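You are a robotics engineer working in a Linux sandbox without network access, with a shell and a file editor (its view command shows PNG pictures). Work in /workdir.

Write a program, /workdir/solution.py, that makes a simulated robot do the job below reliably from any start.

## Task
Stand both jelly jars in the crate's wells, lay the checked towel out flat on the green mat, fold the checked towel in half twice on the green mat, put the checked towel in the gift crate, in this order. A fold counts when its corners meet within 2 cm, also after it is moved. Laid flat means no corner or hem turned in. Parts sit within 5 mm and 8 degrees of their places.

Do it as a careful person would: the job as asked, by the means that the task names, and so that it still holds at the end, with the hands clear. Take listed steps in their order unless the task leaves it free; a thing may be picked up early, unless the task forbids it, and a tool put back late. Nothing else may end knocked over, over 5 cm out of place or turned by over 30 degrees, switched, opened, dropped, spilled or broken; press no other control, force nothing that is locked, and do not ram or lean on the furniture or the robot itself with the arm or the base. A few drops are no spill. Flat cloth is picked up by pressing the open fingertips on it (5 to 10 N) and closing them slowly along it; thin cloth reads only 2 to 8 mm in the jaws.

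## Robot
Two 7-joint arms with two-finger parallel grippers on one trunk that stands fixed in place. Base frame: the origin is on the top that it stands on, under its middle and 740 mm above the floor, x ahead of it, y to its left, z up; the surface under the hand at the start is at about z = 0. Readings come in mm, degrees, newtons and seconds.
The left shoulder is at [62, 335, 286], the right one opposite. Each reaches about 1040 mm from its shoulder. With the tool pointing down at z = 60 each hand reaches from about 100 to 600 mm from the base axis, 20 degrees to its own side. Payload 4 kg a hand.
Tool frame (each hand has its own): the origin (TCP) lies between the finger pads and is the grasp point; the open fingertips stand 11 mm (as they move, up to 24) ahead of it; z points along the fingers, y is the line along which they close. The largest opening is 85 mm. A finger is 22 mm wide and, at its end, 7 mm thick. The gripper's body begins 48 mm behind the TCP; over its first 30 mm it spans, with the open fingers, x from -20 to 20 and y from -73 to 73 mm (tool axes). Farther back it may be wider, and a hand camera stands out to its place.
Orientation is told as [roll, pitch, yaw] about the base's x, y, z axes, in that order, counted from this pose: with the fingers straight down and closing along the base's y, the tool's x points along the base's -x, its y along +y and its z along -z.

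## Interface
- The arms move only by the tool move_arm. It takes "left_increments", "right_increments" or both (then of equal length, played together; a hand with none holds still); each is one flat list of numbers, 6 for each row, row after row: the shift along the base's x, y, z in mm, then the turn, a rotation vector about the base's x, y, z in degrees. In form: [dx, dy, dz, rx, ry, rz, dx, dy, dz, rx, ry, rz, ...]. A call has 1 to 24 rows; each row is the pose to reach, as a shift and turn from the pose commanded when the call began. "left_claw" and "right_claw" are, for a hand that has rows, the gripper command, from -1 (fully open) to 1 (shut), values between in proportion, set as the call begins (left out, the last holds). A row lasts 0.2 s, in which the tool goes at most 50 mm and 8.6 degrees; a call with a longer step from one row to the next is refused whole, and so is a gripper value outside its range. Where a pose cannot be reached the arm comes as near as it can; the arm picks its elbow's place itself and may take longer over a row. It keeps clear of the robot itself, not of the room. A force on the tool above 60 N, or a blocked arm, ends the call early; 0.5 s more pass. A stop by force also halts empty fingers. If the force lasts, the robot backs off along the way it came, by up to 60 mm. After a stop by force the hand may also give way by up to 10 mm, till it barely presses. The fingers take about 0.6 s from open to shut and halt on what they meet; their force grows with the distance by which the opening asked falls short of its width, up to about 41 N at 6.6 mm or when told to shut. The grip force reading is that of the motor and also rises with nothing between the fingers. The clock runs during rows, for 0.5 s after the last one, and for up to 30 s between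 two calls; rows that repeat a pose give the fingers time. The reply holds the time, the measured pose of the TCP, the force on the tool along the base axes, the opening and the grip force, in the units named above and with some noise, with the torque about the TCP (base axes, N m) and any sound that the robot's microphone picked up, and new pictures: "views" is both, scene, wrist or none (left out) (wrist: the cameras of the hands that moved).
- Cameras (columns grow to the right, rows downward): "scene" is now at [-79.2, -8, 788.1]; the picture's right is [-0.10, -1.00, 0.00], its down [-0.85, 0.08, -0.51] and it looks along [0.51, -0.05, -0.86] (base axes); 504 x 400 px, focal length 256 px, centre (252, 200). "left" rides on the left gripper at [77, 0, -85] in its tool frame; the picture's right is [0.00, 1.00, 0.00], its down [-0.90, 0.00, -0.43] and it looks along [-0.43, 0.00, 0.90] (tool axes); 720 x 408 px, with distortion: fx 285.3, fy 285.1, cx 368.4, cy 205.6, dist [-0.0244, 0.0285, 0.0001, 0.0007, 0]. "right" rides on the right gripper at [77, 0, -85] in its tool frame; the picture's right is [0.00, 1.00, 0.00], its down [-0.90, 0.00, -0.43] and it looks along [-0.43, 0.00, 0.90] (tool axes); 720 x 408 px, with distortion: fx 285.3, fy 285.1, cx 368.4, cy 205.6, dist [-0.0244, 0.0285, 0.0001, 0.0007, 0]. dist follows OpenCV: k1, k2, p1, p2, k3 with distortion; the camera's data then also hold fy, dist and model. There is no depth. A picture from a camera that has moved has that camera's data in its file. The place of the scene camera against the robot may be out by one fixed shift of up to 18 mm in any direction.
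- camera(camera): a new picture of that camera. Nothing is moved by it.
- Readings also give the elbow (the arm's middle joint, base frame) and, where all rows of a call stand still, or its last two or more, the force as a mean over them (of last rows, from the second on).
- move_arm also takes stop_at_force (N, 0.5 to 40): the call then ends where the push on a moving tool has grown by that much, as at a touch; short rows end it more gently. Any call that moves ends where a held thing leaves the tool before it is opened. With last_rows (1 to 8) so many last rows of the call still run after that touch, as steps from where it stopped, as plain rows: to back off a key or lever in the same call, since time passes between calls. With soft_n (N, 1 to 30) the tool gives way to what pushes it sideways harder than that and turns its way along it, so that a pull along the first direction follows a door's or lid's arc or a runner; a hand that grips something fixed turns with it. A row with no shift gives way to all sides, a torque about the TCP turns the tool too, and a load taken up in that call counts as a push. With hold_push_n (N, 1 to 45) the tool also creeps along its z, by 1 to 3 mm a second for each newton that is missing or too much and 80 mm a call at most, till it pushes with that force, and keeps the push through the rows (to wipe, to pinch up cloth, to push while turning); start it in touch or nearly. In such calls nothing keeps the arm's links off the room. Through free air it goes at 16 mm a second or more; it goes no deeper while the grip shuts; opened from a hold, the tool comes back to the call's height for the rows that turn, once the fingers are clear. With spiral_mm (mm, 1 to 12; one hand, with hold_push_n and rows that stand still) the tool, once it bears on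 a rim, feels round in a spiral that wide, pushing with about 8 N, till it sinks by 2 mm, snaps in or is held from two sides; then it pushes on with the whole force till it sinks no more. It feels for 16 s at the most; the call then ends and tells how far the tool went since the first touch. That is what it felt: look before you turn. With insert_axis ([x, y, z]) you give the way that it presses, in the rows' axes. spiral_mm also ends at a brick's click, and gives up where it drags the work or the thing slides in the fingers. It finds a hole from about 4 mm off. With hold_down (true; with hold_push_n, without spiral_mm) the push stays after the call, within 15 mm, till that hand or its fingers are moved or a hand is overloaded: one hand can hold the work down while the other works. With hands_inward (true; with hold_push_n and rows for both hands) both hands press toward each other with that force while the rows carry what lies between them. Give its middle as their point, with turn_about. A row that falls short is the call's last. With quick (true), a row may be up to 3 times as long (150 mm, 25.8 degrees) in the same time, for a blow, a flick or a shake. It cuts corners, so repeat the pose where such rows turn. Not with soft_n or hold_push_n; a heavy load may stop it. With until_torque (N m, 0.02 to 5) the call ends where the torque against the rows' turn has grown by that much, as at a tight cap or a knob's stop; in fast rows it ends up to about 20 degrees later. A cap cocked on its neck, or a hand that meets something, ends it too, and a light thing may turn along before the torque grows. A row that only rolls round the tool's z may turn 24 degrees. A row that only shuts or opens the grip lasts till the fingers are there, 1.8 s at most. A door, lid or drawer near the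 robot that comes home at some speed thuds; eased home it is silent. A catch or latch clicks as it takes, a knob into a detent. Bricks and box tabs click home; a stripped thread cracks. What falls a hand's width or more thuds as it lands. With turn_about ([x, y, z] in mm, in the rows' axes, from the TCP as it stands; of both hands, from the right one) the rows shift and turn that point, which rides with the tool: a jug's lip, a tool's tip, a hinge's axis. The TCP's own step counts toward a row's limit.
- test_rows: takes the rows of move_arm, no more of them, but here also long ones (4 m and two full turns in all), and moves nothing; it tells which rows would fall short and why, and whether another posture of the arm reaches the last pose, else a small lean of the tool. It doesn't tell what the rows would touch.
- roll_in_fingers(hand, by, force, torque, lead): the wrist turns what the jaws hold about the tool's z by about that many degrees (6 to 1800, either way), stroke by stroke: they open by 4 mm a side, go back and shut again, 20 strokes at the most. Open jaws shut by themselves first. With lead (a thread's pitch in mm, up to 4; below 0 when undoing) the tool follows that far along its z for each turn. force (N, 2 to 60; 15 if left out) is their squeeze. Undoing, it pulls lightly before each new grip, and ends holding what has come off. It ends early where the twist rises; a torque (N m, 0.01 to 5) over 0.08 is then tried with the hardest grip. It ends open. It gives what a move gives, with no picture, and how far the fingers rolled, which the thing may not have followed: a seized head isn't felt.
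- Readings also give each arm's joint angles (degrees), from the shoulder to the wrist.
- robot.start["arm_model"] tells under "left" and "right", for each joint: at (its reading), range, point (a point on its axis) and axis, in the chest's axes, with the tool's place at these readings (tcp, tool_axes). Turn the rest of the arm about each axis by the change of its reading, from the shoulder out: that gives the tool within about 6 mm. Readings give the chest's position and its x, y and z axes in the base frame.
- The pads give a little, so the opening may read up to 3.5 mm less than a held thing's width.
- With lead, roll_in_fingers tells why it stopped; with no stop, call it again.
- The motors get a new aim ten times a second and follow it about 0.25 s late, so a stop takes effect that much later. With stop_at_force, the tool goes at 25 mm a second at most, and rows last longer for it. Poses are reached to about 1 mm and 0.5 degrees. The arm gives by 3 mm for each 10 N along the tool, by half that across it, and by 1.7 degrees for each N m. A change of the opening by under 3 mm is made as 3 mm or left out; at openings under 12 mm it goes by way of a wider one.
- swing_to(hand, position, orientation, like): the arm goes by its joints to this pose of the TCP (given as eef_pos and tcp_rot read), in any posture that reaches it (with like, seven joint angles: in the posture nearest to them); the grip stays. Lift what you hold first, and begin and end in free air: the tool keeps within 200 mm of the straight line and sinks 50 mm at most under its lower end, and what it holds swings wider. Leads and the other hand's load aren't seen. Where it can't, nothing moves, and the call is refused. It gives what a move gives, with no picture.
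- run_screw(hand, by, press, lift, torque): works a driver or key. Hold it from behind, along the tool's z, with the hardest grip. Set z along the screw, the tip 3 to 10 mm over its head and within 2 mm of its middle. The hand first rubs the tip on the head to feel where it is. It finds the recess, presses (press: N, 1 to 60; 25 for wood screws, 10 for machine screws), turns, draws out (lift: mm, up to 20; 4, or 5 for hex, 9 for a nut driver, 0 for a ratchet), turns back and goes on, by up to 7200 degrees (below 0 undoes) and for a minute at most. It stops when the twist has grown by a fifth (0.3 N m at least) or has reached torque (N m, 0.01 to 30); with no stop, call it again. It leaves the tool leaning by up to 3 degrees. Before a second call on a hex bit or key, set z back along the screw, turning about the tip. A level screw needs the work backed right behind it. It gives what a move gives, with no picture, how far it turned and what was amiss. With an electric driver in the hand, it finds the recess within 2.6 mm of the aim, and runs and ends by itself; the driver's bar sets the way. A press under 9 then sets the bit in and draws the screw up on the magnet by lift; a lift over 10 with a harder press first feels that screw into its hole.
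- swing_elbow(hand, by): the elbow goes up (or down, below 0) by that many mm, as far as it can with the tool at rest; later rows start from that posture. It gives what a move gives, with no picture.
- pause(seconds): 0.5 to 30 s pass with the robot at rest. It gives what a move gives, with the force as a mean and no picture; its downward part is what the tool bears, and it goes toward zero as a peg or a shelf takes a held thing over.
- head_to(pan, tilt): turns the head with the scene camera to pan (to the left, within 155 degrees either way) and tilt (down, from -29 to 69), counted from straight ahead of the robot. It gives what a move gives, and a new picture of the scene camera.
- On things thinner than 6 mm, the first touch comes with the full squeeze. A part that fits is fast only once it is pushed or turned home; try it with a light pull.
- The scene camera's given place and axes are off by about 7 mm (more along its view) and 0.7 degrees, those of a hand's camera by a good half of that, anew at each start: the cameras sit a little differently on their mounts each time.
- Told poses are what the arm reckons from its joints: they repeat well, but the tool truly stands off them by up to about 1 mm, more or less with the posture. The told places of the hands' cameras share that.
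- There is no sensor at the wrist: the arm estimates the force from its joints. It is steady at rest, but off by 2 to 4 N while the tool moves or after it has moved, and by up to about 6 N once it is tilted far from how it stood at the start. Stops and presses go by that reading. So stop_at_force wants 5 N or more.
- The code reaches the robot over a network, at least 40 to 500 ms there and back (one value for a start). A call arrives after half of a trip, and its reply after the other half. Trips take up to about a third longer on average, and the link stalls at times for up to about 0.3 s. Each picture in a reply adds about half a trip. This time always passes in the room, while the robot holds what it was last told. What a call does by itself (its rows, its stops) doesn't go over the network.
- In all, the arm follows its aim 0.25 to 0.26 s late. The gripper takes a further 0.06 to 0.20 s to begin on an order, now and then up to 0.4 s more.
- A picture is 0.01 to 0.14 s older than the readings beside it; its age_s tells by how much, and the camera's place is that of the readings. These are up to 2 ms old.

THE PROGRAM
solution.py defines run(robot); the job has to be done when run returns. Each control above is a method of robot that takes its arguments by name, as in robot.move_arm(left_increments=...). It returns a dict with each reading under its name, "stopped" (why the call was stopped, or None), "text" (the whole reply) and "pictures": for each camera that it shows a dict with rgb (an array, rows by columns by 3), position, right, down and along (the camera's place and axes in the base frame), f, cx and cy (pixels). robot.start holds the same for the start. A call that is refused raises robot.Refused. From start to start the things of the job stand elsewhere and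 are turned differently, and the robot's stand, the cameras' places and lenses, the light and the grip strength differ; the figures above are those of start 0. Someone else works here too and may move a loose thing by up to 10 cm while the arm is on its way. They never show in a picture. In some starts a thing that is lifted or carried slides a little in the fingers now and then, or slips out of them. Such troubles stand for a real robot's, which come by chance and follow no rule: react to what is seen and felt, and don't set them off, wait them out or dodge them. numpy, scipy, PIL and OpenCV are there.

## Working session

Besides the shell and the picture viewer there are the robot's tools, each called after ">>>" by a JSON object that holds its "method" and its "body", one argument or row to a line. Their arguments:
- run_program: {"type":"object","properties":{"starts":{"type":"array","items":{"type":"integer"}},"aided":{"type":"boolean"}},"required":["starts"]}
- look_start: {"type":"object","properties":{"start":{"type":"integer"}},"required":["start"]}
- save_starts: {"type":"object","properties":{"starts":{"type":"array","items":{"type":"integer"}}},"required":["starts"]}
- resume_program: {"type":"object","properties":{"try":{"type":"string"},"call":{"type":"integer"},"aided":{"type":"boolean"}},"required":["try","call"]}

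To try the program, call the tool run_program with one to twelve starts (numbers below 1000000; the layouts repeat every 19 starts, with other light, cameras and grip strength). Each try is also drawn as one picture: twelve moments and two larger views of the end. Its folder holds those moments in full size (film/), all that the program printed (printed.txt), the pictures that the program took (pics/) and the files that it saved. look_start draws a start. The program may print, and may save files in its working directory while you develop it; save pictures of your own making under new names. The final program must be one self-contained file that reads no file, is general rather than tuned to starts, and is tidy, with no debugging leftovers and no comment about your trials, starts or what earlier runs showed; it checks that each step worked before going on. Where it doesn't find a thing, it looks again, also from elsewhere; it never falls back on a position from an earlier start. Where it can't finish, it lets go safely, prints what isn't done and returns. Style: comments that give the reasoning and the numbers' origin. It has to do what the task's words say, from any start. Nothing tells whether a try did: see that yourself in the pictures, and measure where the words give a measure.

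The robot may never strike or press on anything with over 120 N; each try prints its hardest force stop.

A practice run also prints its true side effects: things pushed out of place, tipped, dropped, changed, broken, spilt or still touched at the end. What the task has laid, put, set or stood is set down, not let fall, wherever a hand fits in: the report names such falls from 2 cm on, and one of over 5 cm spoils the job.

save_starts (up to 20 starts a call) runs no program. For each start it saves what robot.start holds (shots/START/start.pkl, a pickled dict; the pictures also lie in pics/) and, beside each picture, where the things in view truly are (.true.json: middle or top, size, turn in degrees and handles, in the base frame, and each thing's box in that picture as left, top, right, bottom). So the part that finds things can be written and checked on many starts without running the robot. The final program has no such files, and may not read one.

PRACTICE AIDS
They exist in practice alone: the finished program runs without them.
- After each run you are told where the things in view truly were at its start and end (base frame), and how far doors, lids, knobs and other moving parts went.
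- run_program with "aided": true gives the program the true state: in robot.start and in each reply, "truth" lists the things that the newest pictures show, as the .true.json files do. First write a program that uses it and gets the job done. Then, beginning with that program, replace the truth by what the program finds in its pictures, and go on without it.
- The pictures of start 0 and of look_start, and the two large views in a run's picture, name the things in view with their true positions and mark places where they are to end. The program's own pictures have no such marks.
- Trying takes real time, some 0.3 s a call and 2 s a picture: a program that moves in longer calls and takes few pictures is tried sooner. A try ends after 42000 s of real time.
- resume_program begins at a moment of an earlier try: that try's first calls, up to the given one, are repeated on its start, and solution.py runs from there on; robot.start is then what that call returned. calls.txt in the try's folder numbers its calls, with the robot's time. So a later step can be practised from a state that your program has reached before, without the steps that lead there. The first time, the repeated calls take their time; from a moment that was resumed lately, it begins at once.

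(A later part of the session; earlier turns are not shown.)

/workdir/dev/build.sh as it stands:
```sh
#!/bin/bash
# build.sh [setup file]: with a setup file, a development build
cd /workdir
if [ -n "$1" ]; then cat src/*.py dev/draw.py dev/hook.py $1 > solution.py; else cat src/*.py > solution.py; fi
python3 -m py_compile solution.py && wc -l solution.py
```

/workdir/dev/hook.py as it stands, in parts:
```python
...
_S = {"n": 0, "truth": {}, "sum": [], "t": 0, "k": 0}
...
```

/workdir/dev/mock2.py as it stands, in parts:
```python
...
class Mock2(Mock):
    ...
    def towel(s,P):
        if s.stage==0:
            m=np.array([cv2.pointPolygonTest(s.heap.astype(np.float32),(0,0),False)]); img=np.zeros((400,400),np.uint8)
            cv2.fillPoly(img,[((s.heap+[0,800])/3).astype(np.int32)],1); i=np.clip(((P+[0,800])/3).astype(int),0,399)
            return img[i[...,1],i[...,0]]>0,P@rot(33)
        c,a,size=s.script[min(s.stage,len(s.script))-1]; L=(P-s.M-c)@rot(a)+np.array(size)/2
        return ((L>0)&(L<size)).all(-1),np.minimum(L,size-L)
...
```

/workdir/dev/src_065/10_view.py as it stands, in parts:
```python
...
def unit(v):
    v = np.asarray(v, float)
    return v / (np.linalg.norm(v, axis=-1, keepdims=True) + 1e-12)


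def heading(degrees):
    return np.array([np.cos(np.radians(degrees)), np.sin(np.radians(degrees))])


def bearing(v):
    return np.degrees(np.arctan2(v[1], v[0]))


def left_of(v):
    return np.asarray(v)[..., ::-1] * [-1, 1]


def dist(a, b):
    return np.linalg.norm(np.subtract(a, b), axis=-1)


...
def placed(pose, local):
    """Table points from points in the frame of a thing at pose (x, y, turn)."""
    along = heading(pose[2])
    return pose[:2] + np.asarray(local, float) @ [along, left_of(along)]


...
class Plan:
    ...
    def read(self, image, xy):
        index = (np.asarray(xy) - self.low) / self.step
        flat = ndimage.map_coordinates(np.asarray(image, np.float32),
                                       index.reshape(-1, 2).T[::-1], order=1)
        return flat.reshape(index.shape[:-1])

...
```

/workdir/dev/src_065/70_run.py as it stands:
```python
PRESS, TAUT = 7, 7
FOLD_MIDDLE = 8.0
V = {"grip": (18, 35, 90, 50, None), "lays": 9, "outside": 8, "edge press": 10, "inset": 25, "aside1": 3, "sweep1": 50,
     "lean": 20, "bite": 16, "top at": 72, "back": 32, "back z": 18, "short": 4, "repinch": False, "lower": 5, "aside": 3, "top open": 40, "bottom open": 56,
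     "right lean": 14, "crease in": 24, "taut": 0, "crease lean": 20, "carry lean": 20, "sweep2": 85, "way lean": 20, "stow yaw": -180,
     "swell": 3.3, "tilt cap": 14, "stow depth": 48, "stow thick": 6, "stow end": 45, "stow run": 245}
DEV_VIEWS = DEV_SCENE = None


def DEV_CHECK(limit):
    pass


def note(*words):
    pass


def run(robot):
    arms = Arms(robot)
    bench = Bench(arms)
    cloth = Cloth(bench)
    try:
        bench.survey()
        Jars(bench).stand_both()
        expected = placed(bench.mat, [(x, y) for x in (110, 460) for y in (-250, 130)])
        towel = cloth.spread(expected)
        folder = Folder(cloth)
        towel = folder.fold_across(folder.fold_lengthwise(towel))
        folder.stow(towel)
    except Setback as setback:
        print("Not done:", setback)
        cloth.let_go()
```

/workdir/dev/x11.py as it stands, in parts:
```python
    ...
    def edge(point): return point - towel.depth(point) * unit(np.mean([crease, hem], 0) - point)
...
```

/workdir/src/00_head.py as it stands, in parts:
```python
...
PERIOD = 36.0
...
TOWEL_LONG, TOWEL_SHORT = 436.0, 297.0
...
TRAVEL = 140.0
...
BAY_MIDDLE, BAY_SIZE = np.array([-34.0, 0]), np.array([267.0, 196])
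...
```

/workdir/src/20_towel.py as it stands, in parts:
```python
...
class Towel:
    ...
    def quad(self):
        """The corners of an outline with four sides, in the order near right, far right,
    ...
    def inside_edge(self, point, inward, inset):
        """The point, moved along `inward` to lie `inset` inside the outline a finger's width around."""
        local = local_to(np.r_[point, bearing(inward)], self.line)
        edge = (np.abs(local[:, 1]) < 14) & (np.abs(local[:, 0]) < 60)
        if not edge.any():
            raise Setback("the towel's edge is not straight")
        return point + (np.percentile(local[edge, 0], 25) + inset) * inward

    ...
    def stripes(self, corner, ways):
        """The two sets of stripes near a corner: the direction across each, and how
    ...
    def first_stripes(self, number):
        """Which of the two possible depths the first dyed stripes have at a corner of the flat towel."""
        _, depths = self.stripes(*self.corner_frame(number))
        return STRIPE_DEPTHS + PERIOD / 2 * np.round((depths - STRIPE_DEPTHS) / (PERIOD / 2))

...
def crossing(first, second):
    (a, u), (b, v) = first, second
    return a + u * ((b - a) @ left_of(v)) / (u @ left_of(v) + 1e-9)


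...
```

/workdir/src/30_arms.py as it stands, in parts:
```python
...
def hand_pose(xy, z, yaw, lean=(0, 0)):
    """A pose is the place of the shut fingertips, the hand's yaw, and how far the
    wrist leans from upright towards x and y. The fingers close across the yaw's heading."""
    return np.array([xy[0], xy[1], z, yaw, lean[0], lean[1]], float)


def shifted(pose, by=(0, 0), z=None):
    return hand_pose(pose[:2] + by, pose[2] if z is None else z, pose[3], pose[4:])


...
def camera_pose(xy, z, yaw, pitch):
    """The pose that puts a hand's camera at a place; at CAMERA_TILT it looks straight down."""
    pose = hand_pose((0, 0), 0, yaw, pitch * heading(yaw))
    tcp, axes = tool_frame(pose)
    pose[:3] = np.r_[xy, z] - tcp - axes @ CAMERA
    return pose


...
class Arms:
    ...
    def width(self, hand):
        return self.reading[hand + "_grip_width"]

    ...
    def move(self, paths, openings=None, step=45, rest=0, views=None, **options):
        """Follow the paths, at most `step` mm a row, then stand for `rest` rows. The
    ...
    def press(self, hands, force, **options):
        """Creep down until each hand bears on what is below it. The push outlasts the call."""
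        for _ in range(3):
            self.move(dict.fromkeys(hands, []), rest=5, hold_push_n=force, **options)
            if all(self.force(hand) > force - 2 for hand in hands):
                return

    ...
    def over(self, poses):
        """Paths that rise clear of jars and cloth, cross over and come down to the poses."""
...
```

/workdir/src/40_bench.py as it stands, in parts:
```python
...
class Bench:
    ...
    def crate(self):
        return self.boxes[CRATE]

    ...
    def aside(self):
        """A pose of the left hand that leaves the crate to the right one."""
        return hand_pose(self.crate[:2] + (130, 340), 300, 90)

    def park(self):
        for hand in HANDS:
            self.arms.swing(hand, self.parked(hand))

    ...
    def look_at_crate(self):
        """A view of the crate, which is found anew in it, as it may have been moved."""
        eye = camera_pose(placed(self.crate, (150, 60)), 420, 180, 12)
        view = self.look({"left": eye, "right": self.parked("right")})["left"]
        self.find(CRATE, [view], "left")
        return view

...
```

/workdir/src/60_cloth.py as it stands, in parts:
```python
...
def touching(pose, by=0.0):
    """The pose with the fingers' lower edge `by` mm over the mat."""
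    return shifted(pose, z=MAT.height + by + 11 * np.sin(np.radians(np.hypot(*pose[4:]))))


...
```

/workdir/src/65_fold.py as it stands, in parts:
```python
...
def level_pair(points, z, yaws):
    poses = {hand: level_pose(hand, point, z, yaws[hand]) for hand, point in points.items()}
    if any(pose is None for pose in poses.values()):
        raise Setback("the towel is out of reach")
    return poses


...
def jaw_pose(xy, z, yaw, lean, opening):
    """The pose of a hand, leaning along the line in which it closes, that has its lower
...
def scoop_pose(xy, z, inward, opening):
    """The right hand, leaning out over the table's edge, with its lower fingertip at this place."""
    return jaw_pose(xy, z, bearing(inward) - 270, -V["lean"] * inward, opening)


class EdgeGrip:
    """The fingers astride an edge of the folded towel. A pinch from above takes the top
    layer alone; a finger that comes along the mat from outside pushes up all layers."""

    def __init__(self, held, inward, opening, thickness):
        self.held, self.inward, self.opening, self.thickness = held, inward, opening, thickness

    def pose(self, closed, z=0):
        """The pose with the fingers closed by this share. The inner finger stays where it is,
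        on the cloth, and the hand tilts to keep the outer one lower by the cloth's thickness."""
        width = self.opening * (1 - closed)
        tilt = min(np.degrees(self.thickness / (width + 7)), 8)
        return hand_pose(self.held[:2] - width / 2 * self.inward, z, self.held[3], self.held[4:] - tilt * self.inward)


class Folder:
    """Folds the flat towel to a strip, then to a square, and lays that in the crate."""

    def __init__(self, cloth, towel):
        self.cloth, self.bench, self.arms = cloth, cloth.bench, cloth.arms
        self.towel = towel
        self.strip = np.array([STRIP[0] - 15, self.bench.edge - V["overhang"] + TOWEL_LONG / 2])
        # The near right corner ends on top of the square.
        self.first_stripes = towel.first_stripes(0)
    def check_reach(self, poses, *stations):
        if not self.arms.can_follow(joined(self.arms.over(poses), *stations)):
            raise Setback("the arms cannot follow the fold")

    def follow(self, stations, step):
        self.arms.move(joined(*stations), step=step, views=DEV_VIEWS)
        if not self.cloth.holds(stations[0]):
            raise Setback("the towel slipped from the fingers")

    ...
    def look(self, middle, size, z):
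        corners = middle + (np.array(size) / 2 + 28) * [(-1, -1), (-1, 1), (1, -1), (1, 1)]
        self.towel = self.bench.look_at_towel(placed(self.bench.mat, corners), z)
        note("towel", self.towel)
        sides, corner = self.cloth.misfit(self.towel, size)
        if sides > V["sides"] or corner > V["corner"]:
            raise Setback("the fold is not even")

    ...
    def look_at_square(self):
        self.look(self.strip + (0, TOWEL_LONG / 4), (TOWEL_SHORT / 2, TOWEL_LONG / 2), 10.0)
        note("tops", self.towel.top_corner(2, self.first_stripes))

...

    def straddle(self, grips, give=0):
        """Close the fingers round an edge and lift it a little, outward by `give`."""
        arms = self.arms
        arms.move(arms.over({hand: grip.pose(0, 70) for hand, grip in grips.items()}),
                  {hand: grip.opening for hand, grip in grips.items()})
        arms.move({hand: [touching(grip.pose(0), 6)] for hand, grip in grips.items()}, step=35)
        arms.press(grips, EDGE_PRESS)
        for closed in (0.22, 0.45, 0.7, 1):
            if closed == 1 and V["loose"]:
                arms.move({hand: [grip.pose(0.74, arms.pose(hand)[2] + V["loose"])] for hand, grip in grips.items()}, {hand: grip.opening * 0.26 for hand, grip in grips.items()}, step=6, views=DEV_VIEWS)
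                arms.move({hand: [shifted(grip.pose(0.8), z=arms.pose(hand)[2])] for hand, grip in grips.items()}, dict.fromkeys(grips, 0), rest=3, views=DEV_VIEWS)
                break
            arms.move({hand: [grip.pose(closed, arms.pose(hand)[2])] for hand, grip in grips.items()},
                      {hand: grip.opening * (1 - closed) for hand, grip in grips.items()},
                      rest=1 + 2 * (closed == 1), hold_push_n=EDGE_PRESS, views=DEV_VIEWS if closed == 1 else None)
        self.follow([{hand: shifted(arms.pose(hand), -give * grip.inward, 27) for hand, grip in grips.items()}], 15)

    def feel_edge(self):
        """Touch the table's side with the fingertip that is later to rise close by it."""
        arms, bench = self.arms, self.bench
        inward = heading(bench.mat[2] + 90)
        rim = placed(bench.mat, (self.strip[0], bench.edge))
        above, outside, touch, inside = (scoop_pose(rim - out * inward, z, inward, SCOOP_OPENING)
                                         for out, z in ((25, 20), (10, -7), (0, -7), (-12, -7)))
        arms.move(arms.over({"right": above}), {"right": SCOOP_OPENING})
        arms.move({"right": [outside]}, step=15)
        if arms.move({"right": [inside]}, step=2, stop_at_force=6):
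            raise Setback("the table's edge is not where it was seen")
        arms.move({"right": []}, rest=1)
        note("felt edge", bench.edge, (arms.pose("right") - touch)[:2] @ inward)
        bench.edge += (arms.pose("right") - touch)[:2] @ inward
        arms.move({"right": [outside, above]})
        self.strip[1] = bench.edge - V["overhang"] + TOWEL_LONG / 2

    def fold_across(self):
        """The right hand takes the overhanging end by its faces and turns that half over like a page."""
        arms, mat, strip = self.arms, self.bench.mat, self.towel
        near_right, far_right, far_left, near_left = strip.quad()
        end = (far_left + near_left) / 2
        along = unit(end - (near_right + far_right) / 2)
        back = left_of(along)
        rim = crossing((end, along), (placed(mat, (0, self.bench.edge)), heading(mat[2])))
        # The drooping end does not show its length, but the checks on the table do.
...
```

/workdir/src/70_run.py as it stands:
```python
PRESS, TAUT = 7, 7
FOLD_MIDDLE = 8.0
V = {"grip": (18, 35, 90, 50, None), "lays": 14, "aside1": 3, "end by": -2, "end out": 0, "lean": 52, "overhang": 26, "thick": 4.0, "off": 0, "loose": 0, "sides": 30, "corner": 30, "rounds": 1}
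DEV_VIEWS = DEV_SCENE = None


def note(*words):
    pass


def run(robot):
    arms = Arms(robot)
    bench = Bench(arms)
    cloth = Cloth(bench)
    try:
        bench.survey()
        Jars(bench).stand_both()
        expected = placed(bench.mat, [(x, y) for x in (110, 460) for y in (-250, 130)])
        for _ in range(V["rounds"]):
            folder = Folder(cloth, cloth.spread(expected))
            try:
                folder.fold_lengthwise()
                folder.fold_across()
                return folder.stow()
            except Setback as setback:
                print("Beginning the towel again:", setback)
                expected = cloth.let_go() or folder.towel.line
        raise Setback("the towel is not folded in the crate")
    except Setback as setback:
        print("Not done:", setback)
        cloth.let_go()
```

```bash
cd /workdir; cat dev/hook.py dev/draw.py dev/res.sh dev/short.sh dev/brief.sh dev/show.sh; cat dev/folds.py | head -50; nproc; df -h /workdir | tail -1
```

```text
# ================================================================ development only
import builtins, json, time, traceback
np.set_printoptions(precision=1, suppress=True, linewidth=250)
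_LOG = open("log.txt", "w")
_S = {"n": 0, "truth": {}, "sum": [], "t": 0, "k": 0}
def _log(*a): builtins.print(*a, file=_LOG, flush=True)
def print(*a):
    _log("PRINT", *a); _S["sum"].append(" ".join(map(str, a))[:110])
def _truth_line():
    t = _S["truth"].get("checked towel")
    if not t: return ""
    c = np.array(t["own_corners"], float); d = dist(c[:, None], c)
    return f"open {t['lies_open']} top {t['top_z']} own {c.astype(int).tolist()} d03 {d[0,3]:.0f} d12 {d[1,2]:.0f} d01 {d[0,1]:.0f} d23 {d[2,3]:.0f} dmax {d.max():.0f}"
def note(*a):
    if a[0] == "towel":
        t = a[1]; tr = _S["truth"].get("checked towel", {}); _S["k"] += 1
        im = draw(t, tr.get("own_corners", []))
        cv2.putText(im, f"{_S['n']} a{t.area/436/297:.2f} {tr.get('lies_open','')}", (100, 130), 0, .6, (0, 255, 255), 2)
        cv2.imwrite(f"t{_S['k']:02d}_{_S['n']:03d}.png", im)
        _log("TOWEL", _S["n"], f"area {t.area/436/297:.2f}", _truth_line())
        c = np.array(tr.get("own_corners", np.zeros((4, 3))), float); d = dist(c[:, None], c)
        _S["sum"].append(f"{t.area/436/297:.2f}" + (f"[{d[0,3]:.0f},{d[1,2]:.0f},{d[0,1]:.0f},{d[2,3]:.0f}]" if d[0, 3] + d[1, 2] < 150 and tr and _S["k"] > 1 else ""))
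    else: _log("NOTE", *a)
class _Proxy:
    def __init__(s, robot):
        s.r, s.start, s.Refused = robot, robot.start, robot.Refused; s.arms = Arms(s); s.keep(robot.start)
    def keep(s, st):
        for t in st.get("truth") or []: _S["truth"][t["name"]] = t
    def __getattr__(s, name):
        def call(**k):
            import sys
            f = sys._getframe(1); names = []
            while f and len(names) < 4:
                names.append(f.f_code.co_name); f = f.f_back
            tag = ".".join([n for n in names if n not in ("move", "can_follow", "call", "run", "_run", "follow")][:2][::-1])
            st = getattr(s.r, name)(**k); _S["n"] += 1
            if name == "test_rows":
                _log(_S["n"], "test", st["text"][:260]); return st
            s.keep(st)
            if "time" in st: s.arms.reading = st; _S["t"] = st["time"]
            opts = {a: (round(float(b), 2) if isinstance(b, float) else b) for a, b in k.items() if "increments" not in a and a != "views"}
            _log(_S["n"], tag, "t", _S["t"], opts or "", "STOP " + st["stopped"][:60] if st.get("stopped") else "",
                 *[f"{h[0]}:{s.arms.pose(h)} F{st[h+'_contact_force']} w{st[h+'_grip_width']} {np.round(st[h+'_torque'][:2], 2).tolist() if 'hold_push_n' in k else ''} q{np.array(st[h+'_joint angles'])[[0,1,2,4,6]].astype(int)}" for h in HANDS if h + "_increments" in k])
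            for c, p in (st.get("pictures") or {}).items():
                cv2.imwrite(f"p{_S['n']:03d}_{tag.split('.')[-1]}_{c}.png", np.asarray(p["rgb"])[..., ::-1])
                json.dump({"cam": {a: np.array(b).tolist() for a, b in p.items() if a != "rgb"}, "truth": st.get("truth")},
                          open(f"p{_S['n']:03d}_{tag.split('.')[-1]}_{c}.json", "w"))
            if st.get("pictures") and st.get("truth") and any(w in tag for w in ("turn_", "at", "smooth_out", "slide", "stow", "fold", "carry", "probe", "hang", "shake", "straddle", "release", "page", "scoop", "press")): _log("      ", _truth_line())
            return st
        return call
STARTS={(569,264):0,(537,324):1,(558,366):2,(414,348):3,(558,291):4,(276,435):5,(602,305):6,(473,343):7,(602,107):8,(477,364):9,(503,331):10,(503,233):11,(502,411):12,(398,402):13,(352,363):14,(379,381):15,(236,285):16,(469,362):16,(262,369):17,(502,362):18}
def which(robot):
    for t in robot.start.get('truth') or []:
        if 'jar' in t['name'] and tuple(int(v) for v in t['centre'][:2]) in STARTS: return STARTS[tuple(int(v) for v in t['centre'][:2])]
_run = run
def run(robot):
    t0 = time.time()
    try:
        setup(which(robot))
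        _run(_Proxy(robot))
    except Exception:
        _log(traceback.format_exc()); _S["sum"].append(traceback.format_exc()[-400:])
    builtins.print(" | ".join(_S["sum"]), f"| sim {_S['t']:.0f}s wall {time.time()-t0:.0f}s")
def resumed(mat, crate, left, right):
    def survey(self):
        self.boxes.update({MAT: np.array(mat), CRATE: np.array(crate)})
        self.mounts.update(left=np.array(left), right=np.array(right))
    Bench.survey = survey
    Jars.stand_both = lambda self: None

def draw(t,truth=(),marks=()):
    im=t.plan.rgb[...,::-1].astype(np.uint8).transpose(1,0,2)[::-1,::-1].copy(); H,W=im.shape[:2]
    def px(xy):
        i=np.round((np.array(xy[:2])-t.plan.low)/t.plan.step).astype(int); return (int(W-1-i[1]),int(H-1-i[0]))
    if t.area:
        for q,w,n in zip(t.line,t.hem,left_of(t.tangent)):
            cv2.line(im,px(q),px(q-n*(1+10*abs(w))),(0,0,0) if abs(w)<.55 else (0,255,0) if w>0 else (255,0,255),1)
        for p in t.tips():
            cv2.circle(im,px(p.point),3,(0,0,255),-1)
            for h in p.hems: cv2.line(im,px(p.point),px(p.point+40*h),(255,0,0),2)
            if p.quality: cv2.putText(im,f'{p.quality:.1f}',px(p.point+25*p.inward),0,.5,(0,0,0),2)
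        for (s,a,b),c in zip(ranked_pairs(t),((255,255,0),(160,120,0))):
            cv2.line(im,px(a.point),px(b.point),c,1); cv2.putText(im,f'{s:.0f}',px((a.point+b.point)/2),0,.45,c,2)
    for i,q in enumerate(truth): cv2.circle(im,px(q),6,(255,255,255),1); cv2.putText(im,str(i),px(np.array(q[:2])+[6,-6]),0,.45,(255,0,0),1)
    for q in marks: cv2.drawMarker(im,px(q),(0,0,0),cv2.MARKER_CROSS,9,2)
    return im
#!/bin/bash
cd /workdir; dev/show.sh | grep -v -E "^[0-9]+ [a-zA-Z_.]*(look|park)" | cut -c1-170 | sed -E 's/ d03.*dmax/ max/; s/^ open [0-9.]+ top ([0-9]+)\.0 own/    top \1/; s/ t [0-9.]+ / /'; r=$(ls runs | tail -1); python3 dev/mont.py view/m.png 3 0.6 $(ls runs/$r/p*_${1:-right}.png | tail -${2:-9})
#!/bin/bash
# short.sh run...: truth lines and grip widths only
cd /workdir; for r in "$@"; do echo "== $r"; awk '/ r:\[/{match($0,/ r:\[[^]]*\]/); p=substr($0,RSTART,RLENGTH); n=split($0,a," w"); w=a[n]; sub(/ .*/,"",w); last=$1" "$2 p " w" w} /^ +open/{print last " |" $0} /TOWEL|PRINT|NOTE|Setback/{print}' runs/$r/log.txt | sed -E 's/ +/ /g; s/\[ /[/g; s/, /,/g; s/ d03.*dmax/ max/; s/open [0-9.]+ //' | cut -c1-190; done
#!/bin/bash
# brief.sh [run]: presses and truth lines only
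cd /workdir; dev/show.sh $1 | grep -E "^ open|TOWEL|NOTE|PRINT|Error|Setback|straddle|press|pinch|pull|^[0-9]{3}_" | sed -E 's/ d03.*dmax/ max/; s/^ open [0-9.]+ top ([0-9]+)\.0 own/    top \1/; s/ t [0-9.]+ / /; s/^([0-9]+) [a-z_0-9]+\./\1 /' | cut -c1-190
#!/bin/bash
cd /workdir; date; r=${1:-$(ls runs | tail -1)}; echo $r
sed -E 's/ q\[[^]]*\]//g; s/\{[^}]*\}//; s/ +/ /g; s/\[ /[/g; s/, /,/g' runs/$r/log.txt | grep -v -E "^ File|^ [~^ ]+$|test every|park.swing" | awk '!(/^ open/ && $0==last){print} /^ open/{last=$0}' | cut -c1-220
import sys,re,numpy as np
# corners in the order near-right, far-right, far-left, near-left of the flat towel; relative to the mat's crease point
for run in sys.argv[1:]:
    L=open(f'/workdir/runs/{run}/log.txt').read().split('\n'); mat=None; order=None; last=''; print(run)
    for i,l in enumerate(L):
        if l.startswith('NOTE survey'): mat=np.array(re.findall(r'\] \[(.*?)\]',l)[0].split()[:2],float)
        m=re.match(r'(\d+) (\S+) t ',l)
        if m: last=m[1]+' '+m[2].split('.')[-1][:12]+' w'+'/'.join(re.findall(r' w(\S+)',l)); name=m[2]
        o=re.search(r'own (.*?\]\])',l)
        if not o: continue
        c=np.array(eval(o[1]),float)
        if l.startswith('TOWEL') and float(l.split()[3])>.9:
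            d=c[:,:2]-c[:,:2].mean(0); order=np.argsort(np.arctan2(d[:,1],d[:,0])); flat=(c[order]-[*mat,0]).astype(int).tolist(); continue
        if order is None or not(re.search('fold|stow|straddle|release',name) or (l.startswith('TOWEL') and flat is None)): continue
        if flat: print('  flat',str(flat).replace(' ','')); flat=None
        c=c[order]-[*mat,0]; D=np.linalg.norm(c[:,None]-c,axis=-1)
        print(f"  {'look' if l.startswith('TOWEL') else last:30s}",str(c.astype(int).tolist()).replace(' ',''),f'r{D[0,1]:.0f} l{D[2,3]:.0f} max{D.max():.0f}')
2
/dev/vda        252G  7.1G   75G   9% /
```

```bash
cd /workdir; cp -r src dev/src_085; python3 - <<'EOF'
import re
p='src/65_fold.py'; s=open(p).read()

# drop the straddle and the old stow
a=s.index("class EdgeGrip:"); b=s.index("class Folder:")
s=s[:a]+s[b:]
a=s.index("    def straddle(self"); b=s.index("    def feel_edge(self")
s=s[:a]+s[b:]
a=s.index("    def fold_across(self")
s=s[:a]+'''    def rim_beyond(self, point, along):
        """Where a line across the mat meets the table's edge."""
        mat = self.bench.mat
        return crossing((point, along), (placed(mat, (0, self.bench.edge)), heading(mat[2])))

    def scoop(self, rim, along):
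        """Bring one finger up under the cloth that stands out over the table's edge, and shut the other on it."""
        arms = self.arms
        way = scooping(rim, along)
        arms.move(arms.over({"left": self.bench.aside(), "right": way[0]}), {"right": SCOOP_OPENING})
        arms.move({"right": way[1:3]}, step=12, rest=1, views=DEV_VIEWS)
        arms.move({"right": way[3:]}, step=6, rest=1, views=DEV_VIEWS)
        out, z = SCOOP[-1]
        # The fingers act sooner than the arm, so only small steps keep the lower one in its place.
        for opening in np.linspace(SCOOP_OPENING, 0, 6)[1:]:
            arms.move({"right": [scoop_pose(rim - out * along, z, along, opening)]}, {"right": opening},
                      rest=1 + 2 * (opening == 0), views=DEV_VIEWS if opening == 0 else None)
        note("scooped", arms.width("right"))

    def overhang(self, rim, along):
        """The drooping end of the strip does not show its length, but the checks on the table do."""
        back = left_of(along)
        _, depths = self.towel.stripes(rim - 56 * back, np.array([along, back]))
        return (self.first_stripes[0] - depths[0] - 8) % PERIOD + 8

    def fold_across(self):
        """The right hand takes the overhanging end by its faces and turns that half over like a page."""
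        arms = self.arms
        near_right, far_right, far_left, near_left = self.towel.quad()
        end = (far_left + near_left) / 2
        along = unit(end - (near_right + far_right) / 2)
        rim = self.rim_beyond(end, along)
        overhang = self.overhang(rim, along)
        note("overhang", overhang, TOWEL_LONG - dist(rim, end), "rim", rim, "end", end)
        scoop = scooping(rim, along)
        start, bite = rim - SCOOP[-1][0] * along, overhang - SCOOP[-1][0]
        end = end - (bite + V["end by"]) * along - V["end out"] * left_of(along)
        middle, half, yaw = (start + end) / 2, (end - start) / 2, scoop[0][3]
        page = [hand_pose(middle + part * half, 15 + up * np.linalg.norm(half), yaw, lean * along)
                for part, up, lean in PAGE_TURN]
        self.check_reach({"right": scoop[0]}, {"right": scoop + page})
        self.scoop(rim, along)
        self.follow([{"right": page[:4]}], 25)
        self.follow([{"right": page[4:]}], 20)
        last = page[-1]
        arms.move({"right": [jaw_pose(last[:2], last[2], yaw, last[4:], 24)]}, {"right": 24}, rest=2)
        away = jaw_pose(last[:2] + (bite + 12) * along, last[2], yaw, last[4:], 24)
        arms.move({"right": [away]}, step=10, views=DEV_VIEWS)
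        arms.move({"right": [shifted(away, z=TRAVEL)]})
        self.look_at_square()

    def nip(self, pose, inward):
        """Shut the fingers round the square's last crease. A pinch from above takes the top layer
        alone; a finger that comes along the mat from outside pushes up all four. The inner
        finger stays where it is, and the hand tilts to keep the outer one lower by the cloth's 4 mm."""
        arms = self.arms

        def astride(opening, z):
            tilt = min(np.degrees(4 / (opening + 7)), 8)
            return hand_pose(pose[:2] - opening / 2 * inward, z, pose[3], pose[4:] - tilt * inward)

        wide = NIP + 6
        arms.move(arms.over({"left": self.bench.aside(), "right": astride(wide, 70)}), {"right": wide})
        arms.move({"right": [touching(astride(wide, 0), 8)]}, step=35)
        arms.press(["right"], PRESS - 1)
        for opening, rest in ((wide / 2, 1), (0, 3)):
            arms.move({"right": [astride(opening, arms.pose("right")[2])]}, {"right": opening},
                      rest=rest, hold_push_n=PRESS - 1, views=DEV_VIEWS if opening == 0 else None)
        note("nipped", arms.width("right"))

    def stow(self):
        """The square is lifted by its last crease, in which all layers lie nested, and laid along the bay."""
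        bench, arms, square = self.bench, self.arms, self.towel
        bench.look_at_crate()
        bench.park()
        near, far, _, _ = square.quad()
        inward, along = left_of(unit(far - near)), heading(bench.mat[2] + 90)
        apex = square.inside_edge((near + far) / 2, inward, 0)
        pose = level_pair({"right": apex + NIP * inward}, 0, {"right": bearing(inward) - 270})["right"]
        rim, ahead = self.rim_beyond(apex, along), heading(bench.crate[2])
        down = [hand_pose(placed(bench.crate, (x, 0)), z, bench.crate[2] - 90, lean * ahead) for x, z, lean in INTO_BAY]
        if V["stow"] == 0:
            end = hand_pose(rim - 4 * along, 12, bearing(along) - 270)
            up = [hand_pose(rim + on * along, z, end[3], lean * along) for on, z, lean in PEEL]
            self.check_reach({"right": pose}, {"right": [end, *scooping(rim, along), *up, *down]})
            self.nip(pose, inward)
            self.follow([{"right": [shifted(arms.pose("right"), z=12), end]}], 16)
            arms.move({"right": [shifted(end, -14 * along)]}, {"right": 36}, rest=2, views=DEV_VIEWS)
            self.scoop(rim, along)
        else:
            up = [shifted(pose, on * inward, z) for on, z in ((60, 120), (150, 177), (160, 295))]
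            self.check_reach({"right": pose}, {"right": [*up, *down]})
            self.nip(pose, inward)
            self.follow([{"right": [shifted(arms.pose("right"), z=27)]}], 15)
        self.follow([{"right": up}], 20)
        self.follow([{"right": down[:3]}], 22)
        self.follow([{"right": down[3:7]}], 16)
        self.follow([{"right": down[7:]}], 12)
        arms.move({"right": [shifted(arms.pose("right"), 8 * ahead)]}, {"right": 30}, rest=2)
        arms.move({"right": [shifted(arms.pose("right"), z=TRAVEL)]}, step=25, views=DEV_VIEWS)
        bench.look({"right": camera_pose(placed(bench.crate, BAY_MIDDLE + (0, 40)), 300, -90, 20)})
        bench.look({"right": camera_pose(placed(bench.crate, BAY_MIDDLE + (40, 0)), 300, 0, 20)})
        bench.park()


STRIP = np.array([110.0, -37])
NIP = 29.0
SCOOP_OPENING = 66.0
SCOOP = ((46, 10), (40, -26), (2.5, -36), (2.5, 4))
PAGE_TURN = ((-0.93, 0.24, -42), (-0.58, 0.63, -24), (0, 0.78, 0), (0.45, 0.68, 16), (0.72, 0.5, 26),
             (0.92, 0.24, 34), (0.98, 0.09, 38), (1, 0, 38))
PEEL = ((4, 40, -42), (50, 125, -20), (130, 195, 0), (160, 280, 0))
INTO_BAY = ((-150, 280, 20), (-205, 255, 25), (-205, 214, 25), (-130, 200, 28), (-75, 165, 30), (-40, 115, 30),
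            (-10, 70, 30), (34, 50, 30), (45, 22, 15))
'''
s=s.replace('''class Folder:''','''def scooping(rim, along):
    return [scoop_pose(rim - out * along, z, along, SCOOP_OPENING) for out, z in SCOOP]


class Folder:''')
open(p,'w').write(s)
p='src/70_run.py'; s=open(p).read()
s=s.replace('"thick": 4.0, "off": 0, "loose": 0, ','"stow": 0, ')
open(p,'w').write(s)
EOF
cat > dev/b4.py <<'EOF'
def setup(k):
    global DEV_VIEWS, DEV_SCENE
    DEV_VIEWS, DEV_SCENE = "wrist", None
    V["stow"] = k % 2
    _S["sum"].append(f"k{k} v{k % 2}")
_stow = Folder.stow
def stow(self):
    _stow(self); c = np.array(_S["truth"]["checked towel"]["own_corners"], float); _S["sum"].append(f"END {dist(c[:, None], c).max():.0f}")
Folder.stow = stow
EOF
cat dev/mock2.py | head -70; dev/build.sh && timeout 500 python3 dev/mock2.py 0 | tail -20
```

```text
import sys; sys.path.insert(0,'/workdir/dev'); from mock import *
import cv2
def rot(a): a=np.radians(a); return np.array([[np.cos(a),-np.sin(a)],[np.sin(a),np.cos(a)]])
class Mock2(Mock):
    def __init__(s,k,script):
        super().__init__(k); T=s.start['truth']
        s.M=np.array([t for t in T if 'mat' in t['name']][0]['top'][:2]); s.C=s.M+[18,405]
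        s.J=[np.array([*t['centre'][:2],82.]) for t in T if 'jar' in t['name']]; s.held=None
        s.heap=np.array([t for t in T if 'towel' in t['name']][0]['corners'])[:,:2]; s.script=script; s.stage=0; s.cloth=False
        s.hook=Mock2.after
    def towel(s,P):
        if s.stage==0:
            m=np.array([cv2.pointPolygonTest(s.heap.astype(np.float32),(0,0),False)]); img=np.zeros((400,400),np.uint8)
            cv2.fillPoly(img,[((s.heap+[0,800])/3).astype(np.int32)],1); i=np.clip(((P+[0,800])/3).astype(int),0,399)
            return img[i[...,1],i[...,0]]>0,P@rot(33)
        c,a,size=s.script[min(s.stage,len(s.script))-1]; L=(P-s.M-c)@rot(a)+np.array(size)/2
        return ((L>0)&(L<size)).all(-1),np.minimum(L,size-L)
    def render(s,st,h):
        p=dict(s.start['pictures'][h])
        if h=='scene': return p
        R=Rot.from_euler('xyz',st[h+'_tcp_rot'],degrees=True).as_matrix()@R0
        p['position']=np.array(st[h+'_eef_pos'])+R@[77,0,-85]
        for k,v in(('right',[0,1,0]),('down',[-.9026,0,-.4305]),('along',[-.4305,0,.9026])): p[k]=R@v
        p['dist']=[0]*5; u,v=np.meshgrid(np.arange(720),np.arange(408))
        ray=((u-p['cx'])/p['f'])[...,None]*p['right']+((v-p['cy'])/p['fy'])[...,None]*p['down']+p['along']
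        at=lambda z:p['position'][:2]+ray[...,:2]*((z-p['position'][2])/np.minimum(ray[...,2:],-.01))
        im=np.zeros((408,720,3))+130; im[at(0)[...,1]<s.M[1]-300]=(150,110,70)
        im[(np.abs(at(2)-s.M)<[195,270]).all(-1)]=(100,135,85)
        im[(np.abs(at(40)-s.C)<[173.5,104]).all(-1)]=(220,160,95)
        m,L=s.towel(at(3)); d=((L-22.7)%36<18).sum(-1)
        im[m]=np.array([(245,230,200),(245,190,140),(240,140,50)])[d[m]]
        for j in s.J:
            r=np.linalg.norm(at(j[2])-j[:2],axis=-1); im[r<25.5]=(200,150,50); im[r<21]=(245,240,230)
        p['rgb']=cv2.GaussianBlur(im,(0,0),.7).astype(np.uint8); return p
    def after(s,st,k):
        st['stopped']=None
        for h in('left','right'):
            if h+'_increments' not in k: continue
            P=np.array(st[h+'_eef_pos'])
            if k.get(h+'_claw')==1:
                near=[j for j in s.J if np.linalg.norm(j[:2]-P[:2])<10]
                if near: s.held=near[0]; st[h+'_grip_width']=55.7
                else: s.cloth=True; st[h+'_grip_width']=6.0
            elif h+'_claw' in k:
                if s.held is not None: s.held[2]=87; s.held=None
                if s.cloth: s.cloth=False; s.stage+=1
            if h=='left' and s.held is not None: s.held[:]=P+[0,0,18]
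        if k.get('stop_at_force')==6: st['stopped']='touch'; st['right_eef_pos']=list(np.array(st['right_eef_pos'])-[0,12,0])
        if abs(k.get('left_claw',0)-.53)<.01 and 'hold_push_n' not in k: s.stage+=1
        if k.get('views') in('wrist','both'): st['pictures']={h:s.render(st,h) for h in('left','right') if h+'_increments' in k}
    def camera(s,camera):
        st=dict(s.st); st['pictures']={camera:s.render(st,camera)}; return st
    def test_rows(s,**k):
        for h in('left','right'):
            if h+'_increments' not in k: continue
            rows=np.array(k[h+'_increments']).reshape(-1,6); assert len(rows)<=24
        return {'text':'every row is in reach'}
if __name__=='__main__':
    for k in map(int,sys.argv[1:]):
        m=load(); F=(297,436)
        r=Mock2(k,[((110,20),85,F),((160,0),3,F),((60,10),-3,F),((24,10),2,F),((95,-105),1,(148,410)),((95,-10),1,(148,218)),((-16,405),90,(148,218))])
        r.script[2]=((60,10),-3,F); del r.script[2]
        m.run(r); print(os.getcwd())
1714 solution.py
/tmp/tmpook7ss21
```

```bash
cd /workdir; dev/build.sh dev/b4.py
```

```text
1811 solution.py
```

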